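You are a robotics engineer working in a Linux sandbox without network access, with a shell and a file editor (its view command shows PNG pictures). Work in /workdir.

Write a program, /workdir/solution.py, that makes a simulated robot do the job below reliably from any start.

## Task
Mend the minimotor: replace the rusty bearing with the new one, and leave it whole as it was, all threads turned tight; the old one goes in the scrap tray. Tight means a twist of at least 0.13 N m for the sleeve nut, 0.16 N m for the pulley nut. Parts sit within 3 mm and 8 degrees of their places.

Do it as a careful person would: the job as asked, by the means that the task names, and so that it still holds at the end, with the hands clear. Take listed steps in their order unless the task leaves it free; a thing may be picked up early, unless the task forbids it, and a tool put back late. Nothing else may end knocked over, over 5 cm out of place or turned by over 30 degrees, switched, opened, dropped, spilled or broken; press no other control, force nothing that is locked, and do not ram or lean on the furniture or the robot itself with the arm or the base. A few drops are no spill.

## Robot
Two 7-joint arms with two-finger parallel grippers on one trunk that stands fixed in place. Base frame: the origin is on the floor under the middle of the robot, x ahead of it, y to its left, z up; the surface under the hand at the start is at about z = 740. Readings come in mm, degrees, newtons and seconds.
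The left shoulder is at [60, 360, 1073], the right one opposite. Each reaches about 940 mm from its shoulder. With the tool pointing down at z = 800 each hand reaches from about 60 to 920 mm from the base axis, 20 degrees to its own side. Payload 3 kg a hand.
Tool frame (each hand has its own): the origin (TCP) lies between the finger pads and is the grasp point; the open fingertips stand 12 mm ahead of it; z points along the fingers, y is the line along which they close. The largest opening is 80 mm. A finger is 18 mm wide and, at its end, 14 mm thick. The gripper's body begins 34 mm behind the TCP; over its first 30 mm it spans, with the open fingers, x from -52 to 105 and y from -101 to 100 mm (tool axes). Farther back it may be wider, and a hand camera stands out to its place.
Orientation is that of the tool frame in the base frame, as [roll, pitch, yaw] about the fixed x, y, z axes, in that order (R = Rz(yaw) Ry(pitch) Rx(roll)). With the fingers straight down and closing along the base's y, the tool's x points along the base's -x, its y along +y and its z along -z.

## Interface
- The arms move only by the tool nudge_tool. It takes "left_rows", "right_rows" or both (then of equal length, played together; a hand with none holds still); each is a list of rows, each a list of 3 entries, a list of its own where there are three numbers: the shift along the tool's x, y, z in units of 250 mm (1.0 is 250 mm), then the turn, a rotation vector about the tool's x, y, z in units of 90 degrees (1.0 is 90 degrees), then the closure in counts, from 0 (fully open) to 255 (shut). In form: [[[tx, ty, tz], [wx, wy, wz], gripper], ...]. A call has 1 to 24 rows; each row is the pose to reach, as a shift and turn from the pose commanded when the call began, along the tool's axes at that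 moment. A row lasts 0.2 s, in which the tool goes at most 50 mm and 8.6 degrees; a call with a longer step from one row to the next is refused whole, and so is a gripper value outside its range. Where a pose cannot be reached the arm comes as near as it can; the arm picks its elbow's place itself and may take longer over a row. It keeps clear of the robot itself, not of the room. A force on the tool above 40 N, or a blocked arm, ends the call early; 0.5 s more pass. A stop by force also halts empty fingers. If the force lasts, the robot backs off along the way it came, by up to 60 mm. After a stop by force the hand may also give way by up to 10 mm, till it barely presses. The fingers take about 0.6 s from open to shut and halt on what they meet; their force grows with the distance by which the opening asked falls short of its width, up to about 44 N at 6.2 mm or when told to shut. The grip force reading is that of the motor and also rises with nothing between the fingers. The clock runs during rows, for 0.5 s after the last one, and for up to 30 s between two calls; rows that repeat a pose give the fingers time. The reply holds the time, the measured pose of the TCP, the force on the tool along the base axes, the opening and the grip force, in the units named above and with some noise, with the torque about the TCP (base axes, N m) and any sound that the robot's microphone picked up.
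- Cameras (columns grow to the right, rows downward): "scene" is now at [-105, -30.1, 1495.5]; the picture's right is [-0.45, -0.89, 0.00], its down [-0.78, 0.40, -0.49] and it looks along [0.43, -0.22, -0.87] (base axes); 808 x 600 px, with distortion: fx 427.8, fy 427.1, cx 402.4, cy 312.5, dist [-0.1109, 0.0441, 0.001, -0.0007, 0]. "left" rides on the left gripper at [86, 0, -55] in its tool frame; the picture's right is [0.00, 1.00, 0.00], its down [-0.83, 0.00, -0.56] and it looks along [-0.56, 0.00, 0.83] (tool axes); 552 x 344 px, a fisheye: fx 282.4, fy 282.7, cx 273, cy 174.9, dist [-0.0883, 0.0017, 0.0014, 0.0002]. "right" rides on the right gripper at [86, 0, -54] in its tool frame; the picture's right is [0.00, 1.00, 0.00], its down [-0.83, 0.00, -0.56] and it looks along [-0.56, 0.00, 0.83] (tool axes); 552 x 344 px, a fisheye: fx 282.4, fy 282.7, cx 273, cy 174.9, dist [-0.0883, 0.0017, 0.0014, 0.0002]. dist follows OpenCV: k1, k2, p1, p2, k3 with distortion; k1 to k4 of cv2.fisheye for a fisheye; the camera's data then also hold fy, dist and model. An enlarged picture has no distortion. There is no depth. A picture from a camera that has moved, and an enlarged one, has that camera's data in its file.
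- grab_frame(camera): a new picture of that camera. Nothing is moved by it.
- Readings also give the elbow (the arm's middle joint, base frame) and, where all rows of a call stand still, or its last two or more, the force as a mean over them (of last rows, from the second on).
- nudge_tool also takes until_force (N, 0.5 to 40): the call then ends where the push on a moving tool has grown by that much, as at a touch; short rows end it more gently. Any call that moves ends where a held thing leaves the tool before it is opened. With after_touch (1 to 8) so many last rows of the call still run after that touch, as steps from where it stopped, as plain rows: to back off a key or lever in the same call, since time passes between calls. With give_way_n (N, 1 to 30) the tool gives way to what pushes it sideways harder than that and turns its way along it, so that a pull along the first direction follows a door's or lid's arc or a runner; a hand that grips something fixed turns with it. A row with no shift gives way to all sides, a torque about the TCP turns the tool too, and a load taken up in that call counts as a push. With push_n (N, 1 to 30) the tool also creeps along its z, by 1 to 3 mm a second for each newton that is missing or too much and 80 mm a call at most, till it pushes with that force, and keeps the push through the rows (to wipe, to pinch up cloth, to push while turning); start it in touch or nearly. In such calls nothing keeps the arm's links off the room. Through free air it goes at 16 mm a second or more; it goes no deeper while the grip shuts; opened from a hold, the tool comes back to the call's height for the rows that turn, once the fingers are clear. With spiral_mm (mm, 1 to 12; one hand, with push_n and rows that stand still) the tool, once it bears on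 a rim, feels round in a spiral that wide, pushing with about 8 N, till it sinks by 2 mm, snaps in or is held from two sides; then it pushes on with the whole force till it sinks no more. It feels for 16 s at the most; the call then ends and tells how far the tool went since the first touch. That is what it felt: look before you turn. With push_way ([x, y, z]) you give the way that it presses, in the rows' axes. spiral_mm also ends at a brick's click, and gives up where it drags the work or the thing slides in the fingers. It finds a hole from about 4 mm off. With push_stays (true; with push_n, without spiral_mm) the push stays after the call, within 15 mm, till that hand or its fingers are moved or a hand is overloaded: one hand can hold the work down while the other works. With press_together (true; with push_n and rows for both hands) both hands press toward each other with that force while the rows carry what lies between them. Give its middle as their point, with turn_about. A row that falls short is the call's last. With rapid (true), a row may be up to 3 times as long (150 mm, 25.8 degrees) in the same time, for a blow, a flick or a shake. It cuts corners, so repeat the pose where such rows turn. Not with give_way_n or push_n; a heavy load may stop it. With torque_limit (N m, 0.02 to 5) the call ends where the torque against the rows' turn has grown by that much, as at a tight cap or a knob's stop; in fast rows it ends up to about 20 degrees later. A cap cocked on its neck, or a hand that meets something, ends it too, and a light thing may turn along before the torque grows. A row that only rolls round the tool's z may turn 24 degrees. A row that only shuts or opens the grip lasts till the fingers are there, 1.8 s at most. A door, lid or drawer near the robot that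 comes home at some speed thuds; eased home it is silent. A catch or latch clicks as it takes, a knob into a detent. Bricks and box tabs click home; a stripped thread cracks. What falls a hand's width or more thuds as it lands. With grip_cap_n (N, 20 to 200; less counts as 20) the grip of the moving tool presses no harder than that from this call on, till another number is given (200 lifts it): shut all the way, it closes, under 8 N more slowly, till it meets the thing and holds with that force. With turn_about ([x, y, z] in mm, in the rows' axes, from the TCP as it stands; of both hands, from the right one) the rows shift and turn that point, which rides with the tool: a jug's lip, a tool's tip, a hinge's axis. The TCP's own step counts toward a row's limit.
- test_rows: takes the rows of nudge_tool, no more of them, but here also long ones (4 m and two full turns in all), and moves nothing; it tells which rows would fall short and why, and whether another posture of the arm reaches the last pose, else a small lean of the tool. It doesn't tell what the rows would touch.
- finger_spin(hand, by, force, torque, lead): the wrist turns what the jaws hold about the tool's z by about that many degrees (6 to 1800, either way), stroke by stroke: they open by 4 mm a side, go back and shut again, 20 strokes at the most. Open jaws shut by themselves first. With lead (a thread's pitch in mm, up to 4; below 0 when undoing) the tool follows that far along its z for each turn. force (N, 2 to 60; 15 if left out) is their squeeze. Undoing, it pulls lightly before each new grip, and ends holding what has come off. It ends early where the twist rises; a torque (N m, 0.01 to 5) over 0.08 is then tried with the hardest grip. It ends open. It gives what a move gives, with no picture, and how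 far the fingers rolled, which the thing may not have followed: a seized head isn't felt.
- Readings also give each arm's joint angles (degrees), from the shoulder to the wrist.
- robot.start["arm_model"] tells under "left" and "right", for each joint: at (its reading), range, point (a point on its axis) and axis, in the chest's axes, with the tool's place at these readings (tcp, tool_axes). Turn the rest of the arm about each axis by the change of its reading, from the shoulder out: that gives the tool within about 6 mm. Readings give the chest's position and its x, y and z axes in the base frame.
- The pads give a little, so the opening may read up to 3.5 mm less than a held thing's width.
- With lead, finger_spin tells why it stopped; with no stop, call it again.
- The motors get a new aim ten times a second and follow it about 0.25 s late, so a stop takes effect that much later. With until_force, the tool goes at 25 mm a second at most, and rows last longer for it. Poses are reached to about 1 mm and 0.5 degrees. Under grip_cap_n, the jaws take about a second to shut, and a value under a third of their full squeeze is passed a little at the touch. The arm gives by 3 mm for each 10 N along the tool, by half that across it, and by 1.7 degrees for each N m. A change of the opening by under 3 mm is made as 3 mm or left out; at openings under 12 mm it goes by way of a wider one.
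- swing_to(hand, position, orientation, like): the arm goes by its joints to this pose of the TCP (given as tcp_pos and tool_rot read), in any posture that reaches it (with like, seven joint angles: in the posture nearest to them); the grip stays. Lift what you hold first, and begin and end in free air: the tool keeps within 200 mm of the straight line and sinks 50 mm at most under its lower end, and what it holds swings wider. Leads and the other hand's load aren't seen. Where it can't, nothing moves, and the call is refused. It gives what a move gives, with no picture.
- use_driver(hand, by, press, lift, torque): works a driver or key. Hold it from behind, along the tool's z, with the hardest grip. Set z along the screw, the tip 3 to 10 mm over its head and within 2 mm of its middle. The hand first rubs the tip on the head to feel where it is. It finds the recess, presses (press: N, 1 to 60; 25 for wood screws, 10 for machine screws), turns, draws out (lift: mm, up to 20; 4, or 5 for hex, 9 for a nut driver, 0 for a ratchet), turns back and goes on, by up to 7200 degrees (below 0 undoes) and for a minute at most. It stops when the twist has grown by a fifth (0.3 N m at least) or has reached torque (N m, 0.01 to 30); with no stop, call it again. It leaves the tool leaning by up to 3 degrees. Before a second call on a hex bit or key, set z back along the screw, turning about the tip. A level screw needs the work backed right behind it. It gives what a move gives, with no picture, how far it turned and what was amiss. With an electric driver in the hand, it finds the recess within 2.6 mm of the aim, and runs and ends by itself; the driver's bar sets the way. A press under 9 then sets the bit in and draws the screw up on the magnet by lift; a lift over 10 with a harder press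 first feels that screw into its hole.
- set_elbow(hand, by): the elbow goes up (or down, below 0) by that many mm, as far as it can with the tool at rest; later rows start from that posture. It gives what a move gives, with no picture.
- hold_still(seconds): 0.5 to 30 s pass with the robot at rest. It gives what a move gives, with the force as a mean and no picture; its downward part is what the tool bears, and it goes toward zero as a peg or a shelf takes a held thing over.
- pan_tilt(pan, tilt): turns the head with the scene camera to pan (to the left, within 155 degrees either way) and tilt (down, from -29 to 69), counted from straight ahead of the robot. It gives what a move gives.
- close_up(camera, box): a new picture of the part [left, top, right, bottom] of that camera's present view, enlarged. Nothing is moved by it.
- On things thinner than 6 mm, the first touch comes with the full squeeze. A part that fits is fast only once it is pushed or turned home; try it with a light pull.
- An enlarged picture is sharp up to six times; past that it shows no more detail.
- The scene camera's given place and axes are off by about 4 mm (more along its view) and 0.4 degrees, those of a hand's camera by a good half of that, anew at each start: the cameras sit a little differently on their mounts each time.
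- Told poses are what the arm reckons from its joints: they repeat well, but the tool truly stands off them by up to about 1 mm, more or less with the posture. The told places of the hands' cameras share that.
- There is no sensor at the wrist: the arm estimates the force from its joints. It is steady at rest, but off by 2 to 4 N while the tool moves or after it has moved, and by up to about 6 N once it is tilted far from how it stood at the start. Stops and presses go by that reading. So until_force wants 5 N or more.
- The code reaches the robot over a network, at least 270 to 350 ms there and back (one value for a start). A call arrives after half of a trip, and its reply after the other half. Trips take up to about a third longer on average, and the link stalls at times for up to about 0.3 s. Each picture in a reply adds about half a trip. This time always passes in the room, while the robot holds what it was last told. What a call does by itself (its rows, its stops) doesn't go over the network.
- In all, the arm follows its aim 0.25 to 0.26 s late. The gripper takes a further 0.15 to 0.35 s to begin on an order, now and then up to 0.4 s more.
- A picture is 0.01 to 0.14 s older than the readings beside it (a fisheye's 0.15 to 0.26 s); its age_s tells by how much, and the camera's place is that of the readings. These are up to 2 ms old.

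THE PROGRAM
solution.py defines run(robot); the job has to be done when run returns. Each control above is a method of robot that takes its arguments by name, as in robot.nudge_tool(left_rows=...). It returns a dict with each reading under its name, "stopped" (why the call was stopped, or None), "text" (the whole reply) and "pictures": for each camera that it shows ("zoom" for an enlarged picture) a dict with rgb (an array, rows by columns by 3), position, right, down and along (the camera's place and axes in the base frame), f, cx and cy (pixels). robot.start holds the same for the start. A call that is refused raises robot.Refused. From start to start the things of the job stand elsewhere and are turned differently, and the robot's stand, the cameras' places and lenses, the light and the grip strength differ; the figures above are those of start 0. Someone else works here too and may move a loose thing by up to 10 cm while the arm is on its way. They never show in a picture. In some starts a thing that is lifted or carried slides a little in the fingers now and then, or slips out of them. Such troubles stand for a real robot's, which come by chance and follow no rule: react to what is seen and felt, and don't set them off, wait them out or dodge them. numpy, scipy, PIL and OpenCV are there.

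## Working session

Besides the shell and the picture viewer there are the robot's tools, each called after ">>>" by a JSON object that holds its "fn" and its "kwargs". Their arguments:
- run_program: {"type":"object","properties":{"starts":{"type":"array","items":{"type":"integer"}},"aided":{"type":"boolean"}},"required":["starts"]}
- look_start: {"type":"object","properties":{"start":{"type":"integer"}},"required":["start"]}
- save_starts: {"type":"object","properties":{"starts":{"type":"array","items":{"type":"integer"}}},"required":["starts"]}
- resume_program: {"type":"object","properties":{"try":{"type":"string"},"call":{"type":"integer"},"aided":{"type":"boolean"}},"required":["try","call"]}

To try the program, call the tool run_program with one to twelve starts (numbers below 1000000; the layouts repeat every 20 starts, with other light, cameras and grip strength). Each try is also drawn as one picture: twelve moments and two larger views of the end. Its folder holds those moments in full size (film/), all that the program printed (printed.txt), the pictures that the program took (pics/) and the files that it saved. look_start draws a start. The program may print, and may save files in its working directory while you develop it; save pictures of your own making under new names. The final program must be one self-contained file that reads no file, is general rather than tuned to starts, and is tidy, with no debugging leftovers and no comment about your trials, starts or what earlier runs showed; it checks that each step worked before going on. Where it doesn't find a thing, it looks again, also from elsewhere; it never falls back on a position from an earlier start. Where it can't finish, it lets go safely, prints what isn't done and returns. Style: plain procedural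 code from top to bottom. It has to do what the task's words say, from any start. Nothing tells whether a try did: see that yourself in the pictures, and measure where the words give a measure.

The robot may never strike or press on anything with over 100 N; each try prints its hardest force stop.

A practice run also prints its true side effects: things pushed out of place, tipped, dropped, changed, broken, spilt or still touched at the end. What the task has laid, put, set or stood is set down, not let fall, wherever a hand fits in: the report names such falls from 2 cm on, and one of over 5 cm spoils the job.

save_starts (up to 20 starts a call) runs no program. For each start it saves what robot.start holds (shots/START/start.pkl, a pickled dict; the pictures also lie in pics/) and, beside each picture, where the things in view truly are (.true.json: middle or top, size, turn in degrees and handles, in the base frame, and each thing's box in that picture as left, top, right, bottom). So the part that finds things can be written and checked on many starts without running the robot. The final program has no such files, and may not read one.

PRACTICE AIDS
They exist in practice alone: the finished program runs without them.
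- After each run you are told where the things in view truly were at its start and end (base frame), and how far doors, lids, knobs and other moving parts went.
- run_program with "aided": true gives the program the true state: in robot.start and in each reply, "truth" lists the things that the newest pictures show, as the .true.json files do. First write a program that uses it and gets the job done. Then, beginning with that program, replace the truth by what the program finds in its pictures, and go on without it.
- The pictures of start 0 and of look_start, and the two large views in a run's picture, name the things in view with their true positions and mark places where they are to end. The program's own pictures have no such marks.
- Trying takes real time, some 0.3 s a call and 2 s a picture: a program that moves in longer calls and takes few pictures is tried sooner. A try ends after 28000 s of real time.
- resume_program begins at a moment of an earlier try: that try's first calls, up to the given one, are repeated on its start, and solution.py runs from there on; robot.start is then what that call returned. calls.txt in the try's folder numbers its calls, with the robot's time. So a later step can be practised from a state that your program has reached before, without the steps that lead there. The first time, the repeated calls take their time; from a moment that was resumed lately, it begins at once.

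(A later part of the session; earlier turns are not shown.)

```bash
cd /workdir && wc -l dev/main.py && sed -n 1,420p dev/main.py
```

```text
1495 dev/main.py
"""Mend the minimotor: strip it, swap the rusty bearing for the new one and build it up again.

The left hand takes the motor apart and parks the parts on the board; the right hand changes the
bearing. A part that gets away is looked for, stood up again if need be, and taken anew.

Lengths are in mm, angles in degrees. A hand's pose is [x, y, z, yaw, lean]. A thing's pose is
[x, y, z] of the middle of its foot, its turn about its own axis, its tilt, and that tilt's heading.
"""
import cv2
import numpy as np
from scipy.optimize import least_squares
from scipy.spatial.transform import Rotation

# ---------------------------------------------------------------- the kit's dimensions

BOARD_THICKNESS = 17
BOARD_TOP = 740.0 + BOARD_THICKNESS
BOARD_SIZE = (270, 660)
BOARD_TO_MOTOR = 10               # the motor's axis lies so far beyond the board's middle
TRAY_SIZE = (100, 120)
TRAY_RIM, TRAY_FLOOR = 22, 4      # heights from here on count from the board's top
BODY_TOP, SHAFT_TOP, STUD_TOP, STUD_RADIUS = 106, 179, 128, 45
PEGS = [(-92, 130, 2.2, 12), (-92, 182, 2.2, 12), (-98, 240, 3.6, 9), (60, 280, 5.6, 9)]   # x, y, radius, height
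TRAVEL = BOARD_TOP + 230          # at this height the fingers clear the motor
NEAREST = 230                     # the hands look no nearer to the trunk than this
LEAN = 42                         # keeps the palm off the shaft when gripping low on it
PLAY = 10.5                       # the open jaws are so much wider than what they take
YAW_STEPS = range(-270, 271, 15)
UP = np.array([0.0, 0.0, 1.0])
RESTS = (0, 79, 90, 180)          # the tilts at which the parts can lie on level ground

# Profiles as (radius, height), round the section from the bore's foot.
NUT = [(4.3, 0), (7, 0), (7, 3.5), (13.8, 3.5), (13.8, 14.5), (4.6, 14.5), (4.3, 14.2)]
PULLEY = [(6.6, 0), (28.1, 0), (28.1, 1.4), (20, 7), (28.1, 12.6), (28.1, 14.1), (14, 14.1), (14, 23.1),
          (13.5, 23.8), (6.6, 23.8)]
COLLAR = [(6.6, 0), (12.1, 0), (12.1, 11.6), (11.8, 12), (7.5, 12), (6.6, 11.1)]
SLEEVE = [(2.8, 0), (5.9, 0), (5.9, 19.9), (9.8, 19.9), (9.8, 32), (3.15, 32), (2.8, 31.6)]
SHIELD = [(9.2, 27), (21, 27), (21, 0), (25, 0), (25, 6), (55.4, 6), (55.4, 12.2), (54.6, 14), (25.1, 14),
          (25.1, 30.4), (24.1, 32), (9.2, 32)]
BEARING = [(8.75, 1), (9.7, 0), (20, 0), (20, 12), (16.6, 12), (12.2, 12), (9.7, 12), (8.7, 11.4)]
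VENTS = [(39.05 * np.cos(a), 39.05 * np.sin(a), 4.3)
         for a in np.radians([-54, -27, 0, 27, 54, 126, 153, 180, 207, 234])]
STUD_HOLES = [(0, STUD_RADIUS, 3.3), (0, -STUD_RADIUS, 3.3)]


def make_parts():
    """The parts in the order in which they come off.

    home: the foot's place on the motor; mouth: the foot's height where it first meets a close fit;
    park: its place on the board; key: if it has a right turn, the angle after which that repeats.
    In the usual grip the TCP is `hold` over the foot, the hand stands at `yaw` and `lean`, and the
    jaws read `width`; waist is the height and width for other grips, stem the same for a toppled part.
    A nut rises by `thread` on its thread, needs `turn` degrees to run down it, and gets `stroke` degrees
    from one twist of the wrist.
    tint is the logarithm of red and of blue against green; a two_faced part looks the same upside down,
    so `up` keeps track of where its top points; a sighting with the credit `sure` ends a search.
    """
    sleeve = dict(shape=SLEEVE, mouth=STUD_TOP, hold=35.5, yaw=-30, width=18.7, waist=(27, 18.7), stem=(4, 10.7),
                  pitch=0.8, thread=5, turn=2200, stroke=120, tight=0.13, sure=0.28)
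    bearing = dict(shape=BEARING, home=(0, 0, 108), mouth=130, hold=17, yaw=-60, lean=LEAN, width=39,
                   waist=(8, 39), two_faced=True, hand="right")
    parts = {
        "pulley nut": dict(shape=NUT, home=(0, 0, 167), mouth=SHAFT_TOP, park=(100, 250), hold=15, yaw=30,
                           width=26.7, waist=(10, 26.7), pitch=1.25, thread=8, turn=2160, stroke=240, tight=0.16,
                           tint=(0.2, -0.76)),
        "pulley": dict(shape=PULLEY, home=(0, 0, 142), mouth=167, park=(-35, 280), hold=28, yaw=0,
                       width=27.5, waist=(7, 55), key=360),
        "collar": dict(shape=COLLAR, home=(0, 0, 130), mouth=167, park=(25, 240), hold=17.5, yaw=-90,
                       width=23, waist=(8, 23), two_faced=True, tint=(0.37, -0.58)),
        "left sleeve nut": dict(sleeve, home=(0, STUD_RADIUS, 112), park=(-30, 205)),
        "right sleeve nut": dict(sleeve, home=(0, -STUD_RADIUS, 112), park=(-35, 145)),
        "end shield": dict(shape=SHIELD, holes=VENTS + STUD_HOLES, home=(0, 0, 98), mouth=152, park=(55, 150),
                           hold=31.5, yaw=60, lean=LEAN, width=49.6, waist=(31.5, 49.6), key=180),
        "rusty bearing": dict(bearing, tint=(0.24, -0.19)),
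        "new bearing": dict(bearing, blue=True),
    }
    usual = dict(hand="left", lean=0, thread=0, tint=(-0.02, -0.02), sure=0.22, up=UP, at=None)
    return {name: {**usual, **part, "name": name, "missed": []} for name, part in parts.items()}


class Trouble(Exception):
    """A step didn't work."""


class OutOfReach(Trouble):
    """The arm fell short of a pose, or was stopped on its way."""


class Lost(Trouble):
    """A part isn't in the fingers, or not where it should be."""


# ---------------------------------------------------------------- geometry

def about(axis, angle):
    return cv2.Rodrigues(np.radians(np.multiply(axis, angle, dtype=float)))[0]


def turned(angle):
    return about([0, 0, 1], angle)


def bearing_of(vector):
    return np.degrees(np.arctan2(vector[1], vector[0]))


def tool_axes(pose):
    """Fingers down; at yaw 0 the camera is on the robot's side, and a lean brings it on top."""
    return turned(pose[3]) @ about([0, 1, 0], pose[4]) @ np.diag([-1.0, 1.0, -1.0])


def thing_axes(pose):
    return turned(pose[5]) @ about([0, 1, 0], pose[4]) @ turned(pose[3] - pose[5])


def thing_pose(foot, axes):
    x, y, z = axes[:, 2]
    tilt, heading = bearing_of([z, np.hypot(x, y)]), bearing_of([x, y])
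    return np.r_[foot, bearing_of(axes[:, 0] @ thing_axes([0, 0, 0, 0, tilt, heading])), tilt, heading]


def upright(x, y, z, turn=0.0):
    return np.array([x, y, z, turn, 0, 0], float)


def nudged(pose, by):
    """A thing's pose shifted along the base's axes and turned about its own."""
    return thing_pose(pose[:3] + by[:3], thing_axes(pose) @ about(by[3:], 1))


def wrapped(angle, period=360):
    return (angle + period / 2) % period - period / 2


def shifted(pose, by):
    return np.r_[pose[:3] + by, pose[3:]]


def raised(pose, by):
    return shifted(pose, [0, 0, by])


def at_height(pose, z):
    return raised(pose, z - pose[2])


def apart(pose, other):
    return np.linalg.norm(pose[:2] - other[:2])


def spot(frame, x, y, z=0.0):
    """The pose of a place given in the axes of the motor, the board or the tray."""
    return shifted(frame, turned(frame[3]) @ [x, y, z])


def seen_from(frame, points):
    return (points - frame[:3]) @ thing_axes(frame)


def grid(reach, step, first=(1, 0, 0), second=(0, 1, 0)):
    line = np.arange(-reach, reach + step / 2, step)
    return line[:, None, None] * np.array(first) + line[None, :, None] * np.array(second)


def height_of(part):
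    return max(z for _, z in part["shape"])


def radius_of(part):
    return max(r for r, _ in part["shape"])


def size_of(part):
    """The radius of the ball round a part."""
    return np.hypot(radius_of(part), height_of(part) / 2)


def on_axis(pose, height):
    return pose[:3] + height * thing_axes(pose)[:, 2]


def middle_of(part, pose):
    return on_axis(pose, height_of(part) / 2)


def centred(part, middle, axes):
    return thing_pose(middle - axes[:, 2] * height_of(part) / 2, axes)


def turned_over(part, pose):
    return centred(part, middle_of(part, pose), thing_axes(pose) @ about([1, 0, 0], 180))


def lowest(part, pose):
    tilt = np.radians(pose[4])
    return pose[2] + min(z * np.cos(tilt) - r * np.sin(tilt) for r, z in part["shape"])


# ---------------------------------------------------------------- moving a hand

def make_hand(robot, name, side):
    hand = dict(name=name, side=side, opening=80, holds=None, lens=np.zeros(6),
                shoulder=np.array(robot.start["arm_model"][name]["point"][0]))
    take_readings(hand, robot.start)
    hand["aim"] = hand["tcp"], hand["axes"]
    camera = as_picture(robot.start["pictures"][name])
    hand["mount"] = dict(camera, position=(camera["position"] - hand["tcp"]) @ hand["axes"],
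                         axes=hand["axes"].T @ camera["axes"])
    return hand


def take_readings(hand, reply):
    name = hand["name"]
    hand.update(tcp=np.array(reply[name + "_tcp_pos"], float), width=reply[name + "_width"],
                axes=Rotation.from_euler("xyz", reply[name + "_tool_rot"], degrees=True).as_matrix(),
                squeeze=reply[name + "_grip_force"], joints=reply[name + "_joint angles"])


def azimuth(hand, place):
    return bearing_of(place[:2] - hand["shoulder"][:2])


def pose_of(hand):
    """The commanded pose; the wrist's angles tell which way round the yaw is wound."""
    (tcp, axes), (twist, bend, wrist) = hand["aim"], hand["joints"][4:]
    wound = azimuth(hand, tcp) + hand["side"] * (wrist + twist * np.cos(np.radians(bend)))
    return np.r_[tcp, wound + wrapped(bearing_of(axes[:, 1]) - 90 - wound), bearing_of([-axes[2, 2], axes[2, 0]])]


def in_units(hand, rows):
    """Rows of (shift, turn, opening) in mm and degrees as the robot takes them."""
    return {hand["name"] + "_rows": [
        [[float(s) / 250 for s in shift], [float(t) / 90 for t in turn], int(round(255 * (1 - opening / 80)))]
        for shift, turn, opening in rows]}


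def play(robot, hand, rows, **options):
    """Run rows and keep track of the commanded pose, from which the next rows will count."""
    reply = robot.nudge_tool(**in_units(hand, rows), **options)
    take_readings(hand, reply)
    shift, turn, hand["opening"] = rows[-1]
    tcp, axes = hand["aim"]
    tcp, axes = tcp + axes @ shift, axes @ about(turn, 1)
    off = np.r_[hand["tcp"] - tcp, Rotation.from_matrix(hand["axes"] @ axes.T).as_rotvec(degrees=True)]
    if "spiral_mm" not in options:
        off = np.where(np.abs(off) > 1, off, 0.5 * off)
    hand["aim"] = tcp + off[:3], about(off[3:], 1) @ axes
    if hand["holds"] and not grips(hand):
        part, hand["holds"] = hand["holds"], None
        raise Lost(f"the {part['name']} slipped out")
    return reply


def grips(hand):
    return hand["squeeze"] > 10 and abs(hand["width"] - hand["gauge"]) < 2.5


def still(hand, count):
    return [(np.zeros(3), np.zeros(3), hand["opening"])] * count


def line_to(start, goal, step, turn_step=8):
    count = max(np.linalg.norm(goal[:3] - start[:3]) / step, np.linalg.norm(goal[3:] - start[3:]) / turn_step)
    return list(np.linspace(start, goal, int(count) + 2)[1:])


def rows_for(hand, poses):
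    tcp, axes = hand["aim"]
    return [((pose[:3] - tcp) @ axes, Rotation.from_matrix(axes.T @ tool_axes(pose)).as_rotvec(degrees=True),
             hand["opening"]) for pose in poses]


def slide(robot, hand, goal, step, **options):
    """Go straight towards a pose; tells whether that ended early, as at a touch."""
    poses = line_to(pose_of(hand), goal, step)
    for done in range(0, len(poses), 20):
        part_way = (poses + [goal])[done:done + 20]
        if done and np.linalg.norm(hand["tcp"] - poses[done - 1][:3]) > 5:
            break
        if play(robot, hand, rows_for(hand, part_way), **options)["stopped"]:
            return True
    return False


def move(robot, hand, goal, step=35):
    """Go straight to a pose through free air."""
    for _ in range(3):
        if slide(robot, hand, goal, step):
            raise OutOfReach(f"the {hand['name']} hand was stopped on its way")
        if np.linalg.norm(hand["tcp"] - goal[:3]) < 3:
            return
    raise OutOfReach(f"the {hand['name']} hand doesn't reach {np.round(goal[:3])}")


def route(hand, goal):
    """Up, across and down; what is held upright goes no higher than it must to clear the shaft."""
    start, level = pose_of(hand), TRAVEL
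    if apart(goal, start) < 10 and np.abs(goal[3:] - start[3:]).max() < 10:
        return [goal]
    if hand["holds"] and held_as_usual(hand):
        level = BOARD_TOP + SHAFT_TOP + 8 + max(16, start[2] - held_pose(hand)[2])
    rise = [at_height(start, level)] if start[2] < level - 2 else []
    return rise + ([at_height(goal, level), goal] if goal[2] < level else [goal])


def swing_over(robot, hand, goal):
    """Go by the joints to high over a pose, into a posture with the elbow up and the arm untwisted."""
    goal, heading = at_height(goal, max(goal[2], TRAVEL + 70)), azimuth(hand, goal)
    slide(robot, hand, at_height(pose_of(hand), goal[2]), 20)
    like = [-hand["side"] * heading, 0, 0, 130, 0, 60, hand["side"] * (goal[3] - heading)]
    angles = Rotation.from_matrix(tool_axes(goal)).as_euler("xyz", degrees=True)
    try:
        reply = robot.swing_to(hand=hand["name"], position=goal[:3].tolist(), orientation=angles.tolist(),
                               like=[float(angle) for angle in like])
    except robot.Refused:
        return
    take_readings(hand, reply)
    hand["aim"] = hand["tcp"], hand["axes"]


def travel(robot, hand, goal):
    """Go to a pose by the route; an arm that has wound itself up, or falls short on the way, swings there."""
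    if abs(hand["joints"][2]) > 75 and not hand["holds"] and apart(goal, hand["tcp"]) > 20:
        swing_over(robot, hand, goal)
    try:
        for pose in route(hand, goal):
            move(robot, hand, pose, 20 if hand["holds"] else 35)
    except OutOfReach:
        swing_over(robot, hand, goal)
        for pose in route(hand, goal):
            move(robot, hand, pose, 20)


def wrist_allows(hand, pose):
    return abs((pose[3] - azimuth(hand, pose)) * hand["side"] + 45) < 157


def reaches(robot, hand, goal):
    poses = [pose_of(hand)]
    for corner in route(hand, goal):
        poses += list(np.linspace(poses[-1], corner, 9)[1:])
    return "fall short" not in robot.test_rows(**in_units(hand, rows_for(hand, poses[1:])))["text"]


def set_jaws(robot, hand, opening):
    if opening != hand["opening"]:
        play(robot, hand, [(np.zeros(3), np.zeros(3), opening)])


def open_jaws(robot, hand):
    hand["holds"] = None
    set_jaws(robot, hand, hand["gauge"] + PLAY)


def stand_by(robot, job, hand):
    """Wait beyond the board's end, out of the other hand's way and short of the wall."""
    travel(robot, hand, np.array([430, job["board"][1] + 480 * hand["side"], TRAVEL + 130, 0, 0]))


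def note_grip(hand, pose):
    hand["grip"] = (pose[:3] - hand["tcp"]) @ hand["axes"], hand["axes"].T @ thing_axes(pose)


def held_pose(hand, pose=None):
    """The held part's pose: now, or with the hand at another pose."""
    tcp, tool = (hand["tcp"], hand["axes"]) if pose is None else (pose[:3], tool_axes(pose))
    foot, axes = hand["grip"]
    return thing_pose(tcp + tool @ foot, tool @ axes)


def pose_for(hand, place):
    """The hand's pose that stands the held part upright at a place, turned as the place is if it has a key."""
    part, (foot, axes) = hand["holds"], hand["grip"]
    pose = np.array([0, 0, 0, place[3] + part["yaw"], bearing_of([-axes[2, 2], axes[0, 2]])])
    if "key" in part:
        pose[3] += wrapped(place[3] - held_pose(hand, pose)[3], part["key"])
    return shifted(pose, place[:3] - tool_axes(pose) @ foot)


def held_as_usual(hand):
    part = hand["holds"]
    x, y, z, yaw, lean = pose_for(hand, upright(0, 0, 0)) - [0, 0, part["hold"], part["yaw"], part["lean"]]
    return hand["gauge"] == part["width"] and np.hypot(x, y) < 4 and -3 < z < 8 and abs(yaw) < 25 and abs(lean) < 4.5


# ---------------------------------------------------------------- keeping the hand clear

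def filled(x0, x1, y0, y1, z0, z1):
    return np.mgrid[x0:x1:5j, y0:y1:11j, z0:z1:5j].reshape(3, -1).T


HAND_BODY = np.concatenate([filled(-20, 20, -101, 101, -60, -34), filled(-32, 32, -101, 101, -150, -60),
                            filled(-52, -30, -25, 25, -84, -44), filled(30, 85, -5, 5, -100, -68),
                            filled(-55, 55, -55, 55, -260, -105)])
CAMERA_BODY = filled(-13, 13, -13, 13, -25, 0)
FINGER = np.concatenate([filled(-9, 9, 0, 15, -8, 12), filled(-9, 9, 0, 26, -34, -8)])


def hand_points(hand, pose, width):
    """Points that fill the hand, with its jaws open for that width."""
    finger = FINGER + [0, (width + PLAY) / 2, 0]
    camera = CAMERA_BODY @ hand["mount"]["axes"].T + hand["mount"]["position"]
    return np.concatenate([HAND_BODY, camera, finger, finger * [1, -1, 1]]) @ tool_axes(pose).T + pose[:3]


def solids_of(part):
    """A solid is (pose, half length, half width, corner radius, height)."""
    return [] if part["at"] is None else [(part["at"], 0, 0, r, z) for r, z in part["shape"] if r > 9 and z > 0]


def obstacles(job, part, body_top=BODY_TOP):
    """The motor with its box and blocks, the pegs, the tray's walls and the other parts, as solids."""
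    board, tray = job["board"], job["tray"]
    solids = [(board, 0, 0, radius, height) for radius, height in ((56, body_top), (6.3, 167), (4, SHAFT_TOP))]
    solids += [(spot(board, 65, 0), 11, 19, 4, 92)]
    solids += [(spot(board + [0, 0, 0, turn, 0, 0], 64.5, 0), 5, 10, 4, 30) for turn in (45, 135, 225, 315)]
    solids += [(spot(board, x, y), 0, 0, radius, height) for x, y, radius, height in PEGS]
    x, y = np.divide(TRAY_SIZE, 2) - 1.5
    for s in (1, -1):
        solids += [(spot(board, 0, s * STUD_RADIUS), 0, 0, 3, STUD_TOP),
```

```bash
cd /workdir && sed -n 420,960p dev/main.py
```

```text
        solids += [(spot(board, 0, s * STUD_RADIUS), 0, 0, 3, STUD_TOP),
                   (spot(tray, s * x, 0), 0, y, 1.5, TRAY_RIM), (spot(tray, 0, s * y), x, 0, 1.5, TRAY_RIM)]
    others = [other for other in job["parts"].values() if other["name"] != part["name"]]
    return solids + [solid for other in others for solid in solids_of(other)]


def gap_to(solids, points):
    """About the least distance from the points to the solids; 0 or less for a point inside."""
    gaps = [np.inf]
    for pose, length, width, radius, height in solids:
        x, y, z = np.abs(seen_from(pose, points) - [0, 0, height / 2]).T
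        gaps.append(np.maximum(np.hypot((x - length).clip(0), (y - width).clip(0)) - radius, z - height / 2).min())
    return min(gaps)


def ground(job, points):
    """The height of the table, the board or the tray's floor under these points."""
    on_board = np.abs(seen_from(job["board"], points)[..., :2] + [BOARD_TO_MOTOR, 0]) < np.divide(BOARD_SIZE, 2)
    in_tray = np.abs(seen_from(job["tray"], points)[..., :2]) < np.divide(TRAY_SIZE, 2)
    return BOARD_TOP + np.where(in_tray.all(-1), TRAY_FLOOR, np.where(on_board.all(-1), 0, -BOARD_THICKNESS))


def clearance(job, part, pose, width):
    """The open hand's room, from the leaflet behind the board too; the ground and its own part may be nearer."""
    points = hand_points(job[part["hand"]], pose, width)
    x, y, z = seen_from(job["board"], points).T
    return min(np.max([155 + z / 2 - x, y - 175, z - 255], 0).min(), gap_to(obstacles(job, part), points),
               3 * (points[:, 2] - ground(job, points)).min(), 3 * gap_to(solids_of(part), points))


def best_choice(robot, job, part, choices, suits=lambda pose: True):
    """Of (cost, pose, width) choices the cheapest that has room, is in reach and suits; a tight one costs more.

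    Returns its pose and width, or None for both.
    """
    hand, best, least = job[part["hand"]], (None, None), np.inf
    for cost, pose, width in sorted(choices, key=lambda choice: choice[0]):
        if cost >= least:
            break
        gap = clearance(job, part, pose, width) if wrist_allows(hand, pose) else 0
        cost += 4 * max(0, 5.5 - gap)
        if gap > 1.5 and cost < least and reaches(robot, hand, pose) and suits(pose):
            best, least = (pose, width), cost
    return best


# ---------------------------------------------------------------- pictures

def as_picture(data, lens=np.zeros(6)):
    axes = np.stack([data["right"], data["down"], data["along"]], 1)
    return corrected(dict(data, position=np.array(data["position"]), axes=axes), lens)


def corrected(picture, lens):
    """The picture with its camera shifted and turned along its own axes."""
    return dict(picture, position=picture["position"] + picture["axes"] @ lens[:3],
                axes=picture["axes"] @ about(lens[3:], 1))


def project(picture, points):
    x, y, z = np.moveaxis((points - picture["position"]) @ picture["axes"], -1, 0)
    k = picture.get("dist")
    if picture.get("model") == "fisheye":
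        radius = np.hypot(x, y) + 1e-9
        angle = np.arctan2(radius, z)
        scale = angle * np.polyval([k[3], k[2], k[1], k[0], 1], angle ** 2) / radius
    else:
        z = np.maximum(z, 1e-3)
        scale = 1 / z if k is None else np.polyval([k[4], k[1], k[0], 1], (x * x + y * y) / z ** 2) / z
    return np.stack([picture["f"] * x * scale + picture["cx"],
                     picture.get("fy", picture["f"]) * y * scale + picture["cy"]], -1)


def sample(image, pixels):
    pixels = pixels.clip(-9, 9999).astype(np.float32)
    return cv2.remap(image, pixels[..., 0], pixels[..., 1], cv2.INTER_LINEAR)


def look(robot, hand, point, radius):
    """An enlarged picture of a ball round a point, from the hand's camera."""
    mount = hand["mount"]
    camera = corrected(dict(mount, position=hand["tcp"] + hand["axes"] @ mount["position"],
                            axes=hand["axes"] @ mount["axes"]), hand["lens"])
    size = np.array(mount["rgb"].shape[1::-1])
    half = int(np.clip(camera["f"] * radius / np.linalg.norm(point[:3] - camera["position"]), 50, size[1] / 2))
    u, v = (int(c) for c in np.clip(project(camera, point[:3]), half, size - half))
    reply = robot.close_up(camera=hand["name"], box=[u - half, v - half, u + half, v + half])
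    return as_picture(reply["pictures"]["zoom"], hand["lens"])


def look_wide(robot, hand):
    return as_picture(robot.grab_frame(camera=hand["name"])["pictures"][hand["name"]], hand["lens"])


def paint(picture, low, high, least):
    """1 where the hue lies between low and high, -1 where it is another, 0 where all is grey."""
    hue, saturation, value = cv2.split(cv2.cvtColor(cv2.blur(picture["rgb"], (3, 3)), cv2.COLOR_RGB2HSV))
    same = ((2.0 * hue - low) % 360 < high - low) & (saturation > least)
    return (np.where(same, 1, -1) * ((saturation > 30) & (value > 35))).astype(np.float32)


def find_oblong(picture, painted, size, middle, reach, turns):
    """The pose of a level oblong of one colour, and how well it fits (1 at best)."""
    step = max(size) / 80
    places = middle[:3] + grid(reach, step)
    plan = sample(painted, project(picture, places))
    cells, best = grid(0.75 * max(size), step), (None, 0)
    for turn in turns:
        out = (np.abs(cells @ turned(turn))[..., :2] - np.divide(size, 2)).max(-1) / step
        kernel = (np.clip(-out, -1, 1) * (np.abs(out) < 8)).astype(np.float32)
        score = cv2.filter2D(plan, -1, kernel / np.abs(kernel).sum(), borderType=cv2.BORDER_CONSTANT)
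        if score.max() > best[1]:
            best = upright(*places.reshape(-1, 3)[score.argmax()], turn), score.max()
    return best


# ---------------------------------------------------------------- fitting edge models to pictures

def rim(radius, z, x=0.0, y=0.0):
    """A level circle as edges, each a point and a direction."""
    angle = np.linspace(0, 2 * np.pi, int(np.clip(5 * radius, 16, 64)), endpoint=False)
    c, s, zero = np.cos(angle), np.sin(angle), 0 * angle
    return np.stack([np.stack([x + radius * c, y + radius * s, zero + z], 1), np.stack([-s, c, zero], 1)], 1)


def vent_rims(z):
    return np.concatenate([rim(r, z, x, y) for x, y, r in VENTS])


def placed(edges, pose):
    return edges @ thing_axes(pose).T + np.stack([pose[:3], np.zeros(3)])


def outline(picture, part, pose):
    """The edges of a turned part that the camera sees, in the part's own axes."""
    shape = np.array(part["shape"], float)
    eye = seen_from(pose, picture["position"])
    edges = [rim(r, z) for r, z in shape if r > 0] + [rim(r, 14, x, y) for x, y, r in part.get("holes", [])]
    distance, heading = np.hypot(*eye[:2]), np.arctan2(eye[1], eye[0])
    for (r, low), (next_r, high) in zip(shape, shape[1:]):
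        if r == next_r and high > low + 2 and distance > r:
            for a in heading + np.arccos(r / distance) * np.array([-1, 1]):
                edges.append([[[r * np.cos(a), r * np.sin(a), z], [0, 0, 1]] for z in np.arange(low + 0.5, high)])
    edges = np.concatenate(edges)
    solid = np.zeros((400, 640), np.uint8)
    cv2.fillPoly(solid, [np.round(10 * shape + [0, 10]).astype(np.int32)], 1)
    rays = eye - edges[:, 0]
    rays /= np.linalg.norm(rays, axis=1, keepdims=True)
    sight = edges[:, None, 0] + rays[:, None] * np.arange(0.3, 70, 0.5)[:, None]
    cells = 10 * np.stack([np.hypot(sight[..., 0], sight[..., 1]), sight[..., 2] + 1], -1)
    return edges[~sample(cv2.erode(solid, np.ones((3, 3))), cells).any(1)]


def plain(part):
    return dict(part, holes=[])


def contrast(picture, pixels, normals, blur):
    """The squared contrast across and along edges that would lie at these pixels."""
    layers = picture.setdefault("layers", {})
    if blur not in layers:
        image = cv2.GaussianBlur(np.log(picture["rgb"].astype(np.float32) + 25), (0, 0), blur)
        gx, gy = (cv2.Sobel(image, cv2.CV_32F, *way, scale=blur / 8) for way in ((1, 0), (0, 1)))
        layers[blur] = np.dstack([(gx * gx).mean(2), (gx * gy).mean(2), (gy * gy).mean(2)])
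    xx, xy, yy = np.moveaxis(sample(layers[blur], pixels), -1, 0)
    across = xx * normals[..., 0] ** 2 + 2 * xy * normals[..., 0] * normals[..., 1] + yy * normals[..., 1] ** 2
    return across, xx + yy - across


def edge_likeness(picture, pixels, normals, blur):
    """From 0 to 1, how clearly the picture has edges at these pixels with these normals."""
    across, along = contrast(picture, pixels, normals, blur)
    strength = np.sqrt(across + along + 1e-12)
    return (across - 3 * along).clip(0) / strength / (strength + 0.04)


def pixels_and_normals(picture, points, directions):
    pixels = project(picture, points)
    along = project(picture, points + 0.05 * directions) - pixels
    return pixels, along[..., ::-1] * [1, -1] / (np.linalg.norm(along, axis=-1, keepdims=True) + 1e-12)


def edge_scores(picture, edges, shifts):
    """How well the edges lie on the picture's at each shift."""
    return np.concatenate([
        edge_likeness(picture, *pixels_and_normals(picture, edges[:, 0] + chunk[:, None], edges[:, 1]), 2).mean(1)
        for chunk in np.array_split(shifts, len(shifts) // 2000 + 1)])


def nearest_edges(picture, edges, reach):
    """For each edge, the picture's edge within so many pixels, its normal and a weight."""
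    pixels, normals = pixels_and_normals(picture, edges[:, 0], edges[:, 1])
    steps = np.arange(-reach, reach + 0.01, 0.5)
    across, along = contrast(picture, pixels[:, None] + steps[:, None] * normals[:, None], normals[:, None], 1.2)
    strength = np.sqrt((across - 3 * along).clip(0))
    peaks = (strength[:, 1:-1] >= strength[:, :-2]) & (strength[:, 1:-1] > strength[:, 2:])
    k = (peaks * strength[:, 1:-1] * np.exp(-(steps[1:-1] / reach) ** 2)).argmax(1)
    i = np.arange(len(k))
    before, top, after = strength[i, k], strength[i, k + 1], strength[i, k + 2]
    found = peaks[i, k] & (top > 0.008)
    offsets = steps[k + 1] + found * 0.25 * (before - after) / np.minimum(before - 2 * top + after, -1e-9)
    return pixels + offsets[:, None] * normals, normals, found * top / (top + 0.03)


def adjust(views, values, spread):
    """Robust fit of values that lie within about a spread of 0; views(values) gives (picture, edges) pairs.

    Returns the values and the share of the edges that were met.
    """
    firmness = np.array(spread, float) ** -2
    for reach in (6, 4, 3):
        pixels, normals, weights = map(np.concatenate, zip(*[nearest_edges(p, e, reach) for p, e in views(values)]))
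        misses = [((np.concatenate([project(p, e[:, 0]) for p, e in views(values + probe)]) - pixels) * normals).sum(1)
                  for probe in 0.01 * np.eye(len(values) + 1, len(values), -1)]
        miss, slopes = misses[0], (np.array(misses[1:]) - misses[0]).T / 0.01
        change = np.zeros(len(values))
        for scale in (reach / 2, reach / 4, 0.7, 0.5, 0.5):
            trust = weights / (1 + ((miss + slopes @ change) / scale) ** 2) / 4
            change = -np.linalg.solve(slopes.T @ (slopes * trust[:, None]) + np.diag(firmness),
                                      slopes.T @ (trust * miss) + firmness * values)
        values = values + change
    return values, np.mean((np.abs(miss + slopes @ change) < 0.8) & (weights > 0))


def refine(views, guess, spread):
    """The pose near a guess at which the (picture, edges) pairs agree best, and the share of edges met."""
    by, met = adjust(lambda by: [(p, placed(e, nudged(guess, by))) for p, e in views], np.zeros(6), spread)
    return nudged(guess, by), met


def best_places(views, guesses, shifts):
    """The three shifted guesses, a little apart, at which the (picture, edges) pairs agree best."""
    shifts = shifts.reshape(-1, 3)
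    scores = sum(np.array([edge_scores(picture, placed(edges[::len(edges) // 150 + 1], guess), shifts)
                           for guess in guesses]) for picture, edges in views)
    places = []
    while len(places) < 3 and scores.max() > 0:
        i, k = np.unravel_index(scores.argmax(), scores.shape)
        places.append(shifted(guesses[i], shifts[k]))
        scores[:, np.linalg.norm(shifts - shifts[k], axis=1) < 1.2] = 0
    return places or guesses[:1]


def best_fit(fits):
    return max(fits, key=lambda fit: fit[1], default=(None, 0))


def match(picture, edges, guesses, shifts, spread):
    """Search round guessed poses and refine the best; returns the pose and the share of edges met."""
    views = [(picture, edges)]
    return best_fit(refine(views, place, spread) for place in best_places(views, guesses, shifts))


def spun(pose, turns):
    return [pose + [0, 0, 0, turn, 0, 0] for turn in turns]


def scan(picture, part, distance):
    """Try a part's outline, seen from every side, all over a picture.

    Returns, for each of the best few places, the poses that suit it best.
    """
    cell, pad = picture["f"] * size_of(part) / distance / 18, 22
    rows, columns = (int(size / cell) + 1 for size in picture["rgb"].shape[:2])
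    pixels = cell * np.dstack(np.meshgrid(range(columns), range(rows)))
    maps = [edge_likeness(picture, pixels, turned(a)[:2, 0], max(1.2, cell / 2)) for a in range(0, 180, 15)]
    maps = [np.pad((m + cv2.dilate(m, np.ones((3, 3)))).astype(np.float32), pad) for m in maps]
    ahead = picture["position"] + distance * picture["axes"][:, 2]
    scores, sides = [], []
    for tilt in range(0, 91 if "two_faced" in part else 181, 15):
        pose = centred(part, ahead, picture["axes"] @ about([0, 1, 0], 180 - tilt))
        edges = placed(outline(picture, plain(part), pose), pose)
        points, normals = pixels_and_normals(picture, *edges[::len(edges) // 120 + 1].transpose(1, 0, 2))
        for spin in range(0, 360, 15 if tilt % 180 else 360):
            cells = np.round((points - project(picture, ahead)) @ turned(spin)[:2, :2].T / cell + pad).astype(int)
            ways = np.round((bearing_of(normals.T) + spin) / 15).astype(int) % 12
            scores.append(sum(maps[k][v:v + rows, u:u + columns] for (u, v), k in zip(cells, ways)) / len(ways))
            sides.append(picture["axes"] @ turned(spin) @ about([0, 1, 0], 180 - tilt))
    scores, places = np.array(scores), []
    tops = scores.max(0)
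    for _ in range(4):
        v, u = np.unravel_index(tops.argmax(), tops.shape)
        cv2.circle(tops, (int(u), int(v)), 14, 0, -1)
        near = np.s_[max(0, v - 5):v + 6, max(0, u - 5):u + 6]
        local, poses = scores[:, near[0], near[1]].reshape(len(sides), -1), []
        for _ in range(5):
            i, k = np.unravel_index(local.argmax(), local.shape)
            x, y = (pixels[near].reshape(-1, 2)[k] - [picture["cx"], picture["cy"]]) / picture["f"]
            ray = picture["axes"] @ [x, y, 1]
            swing = about(np.cross(picture["axes"][:, 2], ray / np.linalg.norm(ray)), np.degrees(1))
            poses.append(centred(part, picture["position"] + distance * ray, swing @ sides[i]))
            local = local * (np.array(sides)[:, :, 2] @ sides[i][:, 2] < 0.8)[:, None]
        places.append(poses)
    return places


def agreement(picture, edges):
    """The share of edges met in the direction in which it is least, so that a straight line counts for nothing."""
    pixels, normals, weights = nearest_edges(picture, edges, 3)
    met = normals[(np.linalg.norm(pixels - project(picture, edges[:, 0]), axis=1) < 0.8) & (weights > 0)]
    return np.linalg.eigvals(np.linalg.solve(normals.T @ normals + np.eye(2), met.T @ met)).real.min()


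def fit_freely(pictures, part, pose, sway=(8, 8)):
    """A part's pose, free in place and tilt, as these pictures show it, and how well they agree with it."""
    for model in (plain(part), plain(part), part, part):
        if model.get("holes"):
            pose = with_turn(pictures[0], part, pose)
        views = [(picture, outline(picture, model, pose)) for picture in pictures]
        pose, _ = refine(views, pose, (5, 5, 5, *sway, 3 if model.get("holes") else 0.01))
    return pose, np.mean([agreement(picture, placed(edges, pose)) for picture, edges in views])


def mark_turn(picture, pose):
    """The pulley's turn as its white mark shows it, or None; at no turn the mark faces the robot."""
    angles = np.arange(-180, 180, 0.5)
    a, r = np.radians(angles), np.arange(17, 26)[:, None]
    ring = np.stack([-r * np.cos(a), -r * np.sin(a), 14 + 0 * r * a], -1)
    points = ring @ thing_axes(pose * [1, 1, 1, 0, 1, 1]).T + pose[:3]
    light = sample(picture["rgb"], project(picture, points)).mean(2).min(0)
    near = [np.roll(light, k) for k in range(-20, 21)]
    stands_out = np.mean(near[14:27], 0) - np.maximum(near[0], near[-1])
    if stands_out.max() < 25:
        return None
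    off = wrapped(angles - angles[stands_out.argmax()])
    return angles[stands_out.argmax()] + off[(np.abs(off) < 10) & (stands_out > stands_out.max() / 2)].mean()


def with_turn(picture, part, pose):
    """The pose turned as the shield's holes or the pulley's mark show."""
    if "holes" in part:
        return match(picture, outline(picture, part, pose), spun(pose, range(-90, 90, 2)), grid(1, 0.5), KEYED)[0]
    turn = mark_turn(picture, pose) if "key" in part else None
    return pose if turn is None else np.r_[pose[:3], turn, pose[4:]]


def surface(part, pose):
    corners = np.array(part["shape"])
    return np.concatenate([placed(rim(r, z), pose)[:, 0] for r, z in (corners + np.roll(corners, 1, 0)) / 2])


def tint_fits(picture, part, pose):
    """From 1 down to a quarter, how well the colour at a pose suits the part."""
    points = 0.85 * surface(part, pose) + 0.15 * middle_of(part, pose)
    red, green, blue = np.log(sample(picture["rgb"], project(picture, points[None]))[0].T + 10.0)
    off = np.linalg.norm(np.median([red - green, blue - green], 1) - part["tint"])
    return 0.5 ** np.clip((off - 0.13) / 0.1, 0, 2)


def is_blue(picture, pose):
    """Whether the new bearing's blue seal shows round a pose."""
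    ring = placed(rim(14.4, 12 * (seen_from(pose, picture["position"])[2] > 6)), pose)[None, :, 0]
    return np.mean(sample(paint(picture, 195, 255, 80), project(picture, ring)) > 0.5) > 0.4


# ---------------------------------------------------------------- finding things

LEVEL = (5, 5, 0.3, 0.01, 0.01, 0.01)     # how far a pose may stray: a round thing at a known height
KEYED = (5, 5, 0.3, 0.01, 0.01, 5)        # the same with a turn that shows
SEEN, SEEN_NEAR = 0.28, 0.35              # with a smaller share of its edges met, a thing isn't there
LIKELY = 0.16                             # the same for the agreement with a thing that may lie anyhow


def survey(robot):
    """The board and the tray, roughly, from the head's camera."""
    for pan, tilt in ((5, 50), (-20, 50), (30, 50), (5, 62), (5, 35)):
        robot.pan_tilt(pan=pan, tilt=tilt)
        picture = as_picture(robot.grab_frame(camera="scene")["pictures"]["scene"])
        board, fit = find_oblong(picture, paint(picture, 24, 64, 40), BOARD_SIZE,
                                 upright(500, 0, BOARD_TOP), 800, range(-44, 45, 2))
        if fit > 0.4:
            tray = find_tray(picture, board, 500)
            if tray is not None:
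                return spot(board, BOARD_TO_MOTOR, 0), tray
    raise Trouble("the board with the motor and the tray isn't in sight")


def find_tray(picture, near, reach):
    tray, fit = find_oblong(picture, paint(picture, -16, 14, 110), TRAY_SIZE,
                            at_height(near, BOARD_TOP + 0.7 * TRAY_RIM), reach, range(-90, 90, 5))
    return at_height(tray, BOARD_TOP) if fit > 0.35 else None


def calibrate(robot, hand, rough):
    """Look at the whole motor from all sides: that gives its pose and how the camera sits."""
    edges = np.concatenate([vent_rims(112), rim(13.8, 181.5), rim(9.8, 144, 0, STUD_RADIUS),
                            rim(9.8, 144, 0, -STUD_RADIUS)])
    pictures, seen = [], []
    for aside, height, wrist in ((0, 290, 20), (0, 230, 85), (0, 230, 20), (0, 230, -45), (0, 230, -110),
                                 (0, 230, -175), (70, 240, -100), (-70, 240, -60), (0, 290, -60)):
        yaw = azimuth(hand, rough) + hand["side"] * wrist
        travel(robot, hand, np.r_[rough[:3] + turned(yaw) @ [0, aside, height], yaw, 0])
        picture = look(robot, hand, raised(rough, 140), 80 if seen else 110)
        shifts = np.array([grid(8 if seen else 30, 0.7) + [0, 0, z] for z in (-3, 0, 3)])
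        pose, met = match(picture, edges, spun(rough, (0,) if seen else (-3, 0, 3)), shifts, (5, 5, 5, 0.01, 0.01, 5))
        if met > SEEN:
            pictures.append(picture)
            seen.append(project(picture, placed(edges, pose)[::8, 0]))
            rough = upright(*pose[:2], BOARD_TOP, pose[3]) if len(seen) == 1 else rough
    if len(seen) < 5:
        raise Trouble(f"the {hand['name']} camera doesn't make out the motor")

    def views(values):
        return [(corrected(p, values[:6]), placed(edges, rough + np.r_[values[6:], 0, 0])) for p in pictures]

    def misses(values):
        off = [(project(p, e[::8, 0]) - pixels).ravel() / 3 for (p, e), pixels in zip(views(values), seen)]
        return np.concatenate(off + [values / spread])

    spread = np.array([3, 3, 3, 0.3, 0.3, 0.3, 50, 50, 0.3, 10])
    values, met = adjust(views, least_squares(misses, np.zeros(10)).x, spread)
    if met < SEEN:
        raise Trouble(f"the {hand['name']} camera's views of the motor don't agree")
    hand["lens"], hand["motor"] = values[:6], rough + np.r_[values[6:], 0, 0]


def sight_motor(robot, job, hand, shield_on):
    """Measure the motor's pose anew, for it has a little play between its blocks and may turn with a nut."""
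    if shield_on:
        edges, turns = vent_rims(112), range(-13, 14)
    else:
        studs = [rim(r, z, 0, s * STUD_RADIUS) for s in (1, -1) for r, z in ((1.5, STUD_TOP), (2.5, STUD_TOP - 1))]
        edges, turns = np.concatenate(studs + [rim(r, 120) for r in (12.2, 16.6, 20)]), range(-5, 6)
    picture = look(robot, hand, raised(hand["motor"], 115), 65)
    pose, met = match(picture, edges, spun(hand["motor"], turns), grid(3, 0.3), (5, 5, 0.05, 0.01, 0.01, 5))
    if met > SEEN:
        hand["motor"] = upright(*pose[:4])
        job["right"]["motor"][3] = pose[3]
    return met > SEEN


def sight_stud(robot, hand, place):
    """A place over a stud, set right by how the stud stands."""
    stud, foot = dict(shape=[(0, 0), (2.5, 0), (2.5, 15), (1.5, 16), (0, 16)]), hand["motor"][2] + STUD_TOP - 16
    guess = at_height(place, foot)
    picture = look(robot, hand, raised(guess, 8), 20)
    pose, met = match(picture, outline(picture, stud, guess), [guess], grid(1.5, 0.3), LEVEL)
    return np.r_[pose[:2], place[2:]] if met > SEEN else place


def sight(robot, hand, part, guess):
    """The pose of a part that stands near a guessed pose; None if it isn't seen there."""
    picture = look(robot, hand, middle_of(part, guess), size_of(part) + 10)
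    pose, _ = match(picture, outline(picture, plain(part), guess), [guess], grid(6, 0.4), LEVEL)
    pose = with_turn(picture, part, np.r_[pose[:2], guess[2:]])
    _, met = refine([(picture, outline(picture, part, pose))], pose, LEVEL)
    return pose if met > SEEN_NEAR and is_blue(picture, pose) == ("blue" in part) else None


def measure_grip(robot, hand):
    """See how the held part sits in the fingers, as it was taken or slid or tipped since; tells if it was seen."""
    part = hand["holds"]
    spread = (5, 5, 5, 2, 2, 3 if "holes" in part else 0.01)
    for _ in range(2):
        guess = held_pose(hand)
        picture = look(robot, hand, middle_of(part, guess), size_of(part) + 14)
        edges = outline(picture, part, guess)
        pose, met = match(picture, edges, [guess], grid(2, 0.2, *picture["axes"].T[:2]), spread)
        if met < 0.5:
            x, y, z = hand["axes"].T
            tipped = [thing_pose(hand["tcp"] + about(y, a) @ (guess[:3] - hand["tcp"]), about(y, a) @ thing_axes(guess))
                      for a in range(-20, 21, 5)]
            shifts = np.array([grid(9, 0.6, x, z) + aside * y for aside in (-1, -0.5, 0, 0.5, 1)])
            pose, met = best_fit([(pose, met + 0.05), match(picture, edges, tipped, shifts, spread)])
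        if met > SEEN_NEAR:
            note_grip(hand, pose if "holes" in part else with_turn(picture, part, pose))
            return True
        play(robot, hand, still(hand, 2))
    return False


def view_from_above(robot, job, part, point, slant, radius):
    """A picture of a point from straight above, or slanted towards the motor; None if it is out of reach."""
    hand, choices = job[part["hand"]], []
    inwards = bearing_of(job["board"][:2] - point[:2]) if slant else pose_of(hand)[3]
    for yaw in YAW_STEPS:
        pose = np.array([0, 0, TRAVEL, yaw, 34 - slant])
        eye = pose[:3] + tool_axes(pose) @ hand["mount"]["position"]
        ray = tool_axes(pose) @ hand["mount"]["axes"][:, 2]
        pose[:2] = (point - eye + ray * (eye[2] - point[2]) / ray[2])[:2]
        if pose[0] > NEAREST:
            choices.append((abs(wrapped(yaw - inwards)) + abs(yaw - pose_of(hand)[3]) / 4, pose, 69))
    pose, _ = best_choice(robot, job, part, choices)
    if pose is None:
        return None
    try:
        travel(robot, hand, pose)
    except OutOfReach:
        return None
    set_jaws(robot, hand, 80)
    return look(robot, hand, point, radius)


def credit(job, part, pictures, pose, agreed):
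    """The pictures' agreement with a pose: none if the part can't be there, and less for each doubt."""
    points = np.concatenate([surface(part, pose)] + [placed(rim(r, z), pose)[:, 0] for r, z in part["shape"]])
    height = lowest(part, pose) - ground(job, middle_of(part, pose))
    blue = any(is_blue(picture, pose) for picture in pictures)
    if height < -4.5 or gap_to(obstacles(job, part, BODY_TOP - 20), points) < -3 or blue > ("blue" in part):
        return 0
    square = min(abs(pose[4] - tilt) for tilt in RESTS) < 5
    borne = (square and height < 4.5) or gap_to(obstacles(job, part), points) < 3
    doubts = [blue < ("blue" in part), not borne, 0.25 * (not square), 0.4 * (height < -2.2),
              0.4 * (height > 4.5 and pose[4] > 5)]
    if part["shape"] is PULLEY:
        doubts.append(any(mark_turn(picture, pose) is not None for picture in pictures) != (pose[4] < 90))
    return agreed * max(tint_fits(picture, part, pose) for picture in pictures) * 0.5 ** sum(doubts)


def settled(job, part, pose):
    """A pose that is nearly upright, and perhaps nearly on the ground, made exactly so."""
    if pose[4] > 5:
        return pose
    pose = centred(part, middle_of(part, pose), turned(pose[3]))
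    floor = ground(job, pose[:3])
    return at_height(pose, floor) if pose[2] < floor + 4.5 else pose


def ways_to_lie(job, part, picture, poses, best):
    """What one picture leaves open: these poses or level either way up, nearer or farther, or at rest on the ground.

    Each is given as guesses, shifts to try them at, and how far the part may sway.
    """
    middle, ways = middle_of(part, best), []
    ray, levels = middle - picture["position"], []
    for tilt in (0,) if "two_faced" in part else (0, 180):
        level = centred(part, middle, about([0, 1, 0], tilt))
        levels.append(match(picture, outline(picture, plain(part), level), [level], grid(4, 0.4), LEVEL)[0])
    for pose, sway in [(pose, (0.01, 0.01)) for pose in levels] + [(pose, (8, 8)) for pose in poses]:
        depths = np.arange(-0.12, 0.12, 0.001)[:, None] * (middle_of(part, pose) - picture["position"])
        ways.append(([pose], depths, sway))
    for tilt in RESTS[1:]:
        if abs(tilt - best[4]) < 25:
            lying = [centred(part, middle, turned(best[5] + by) @ about([0, 1, 0], tilt))
                     for by in sorted(range(-9, 10, 3), key=abs)]
            sink = ray * (ground(job, middle) - lowest(part, lying[0])) / ray[2]
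            ways.append(([shifted(pose, sink) for pose in lying], grid(5, 0.4), (8, 0.01)))
    return ways


def sightings(robot, job, part, point):
```

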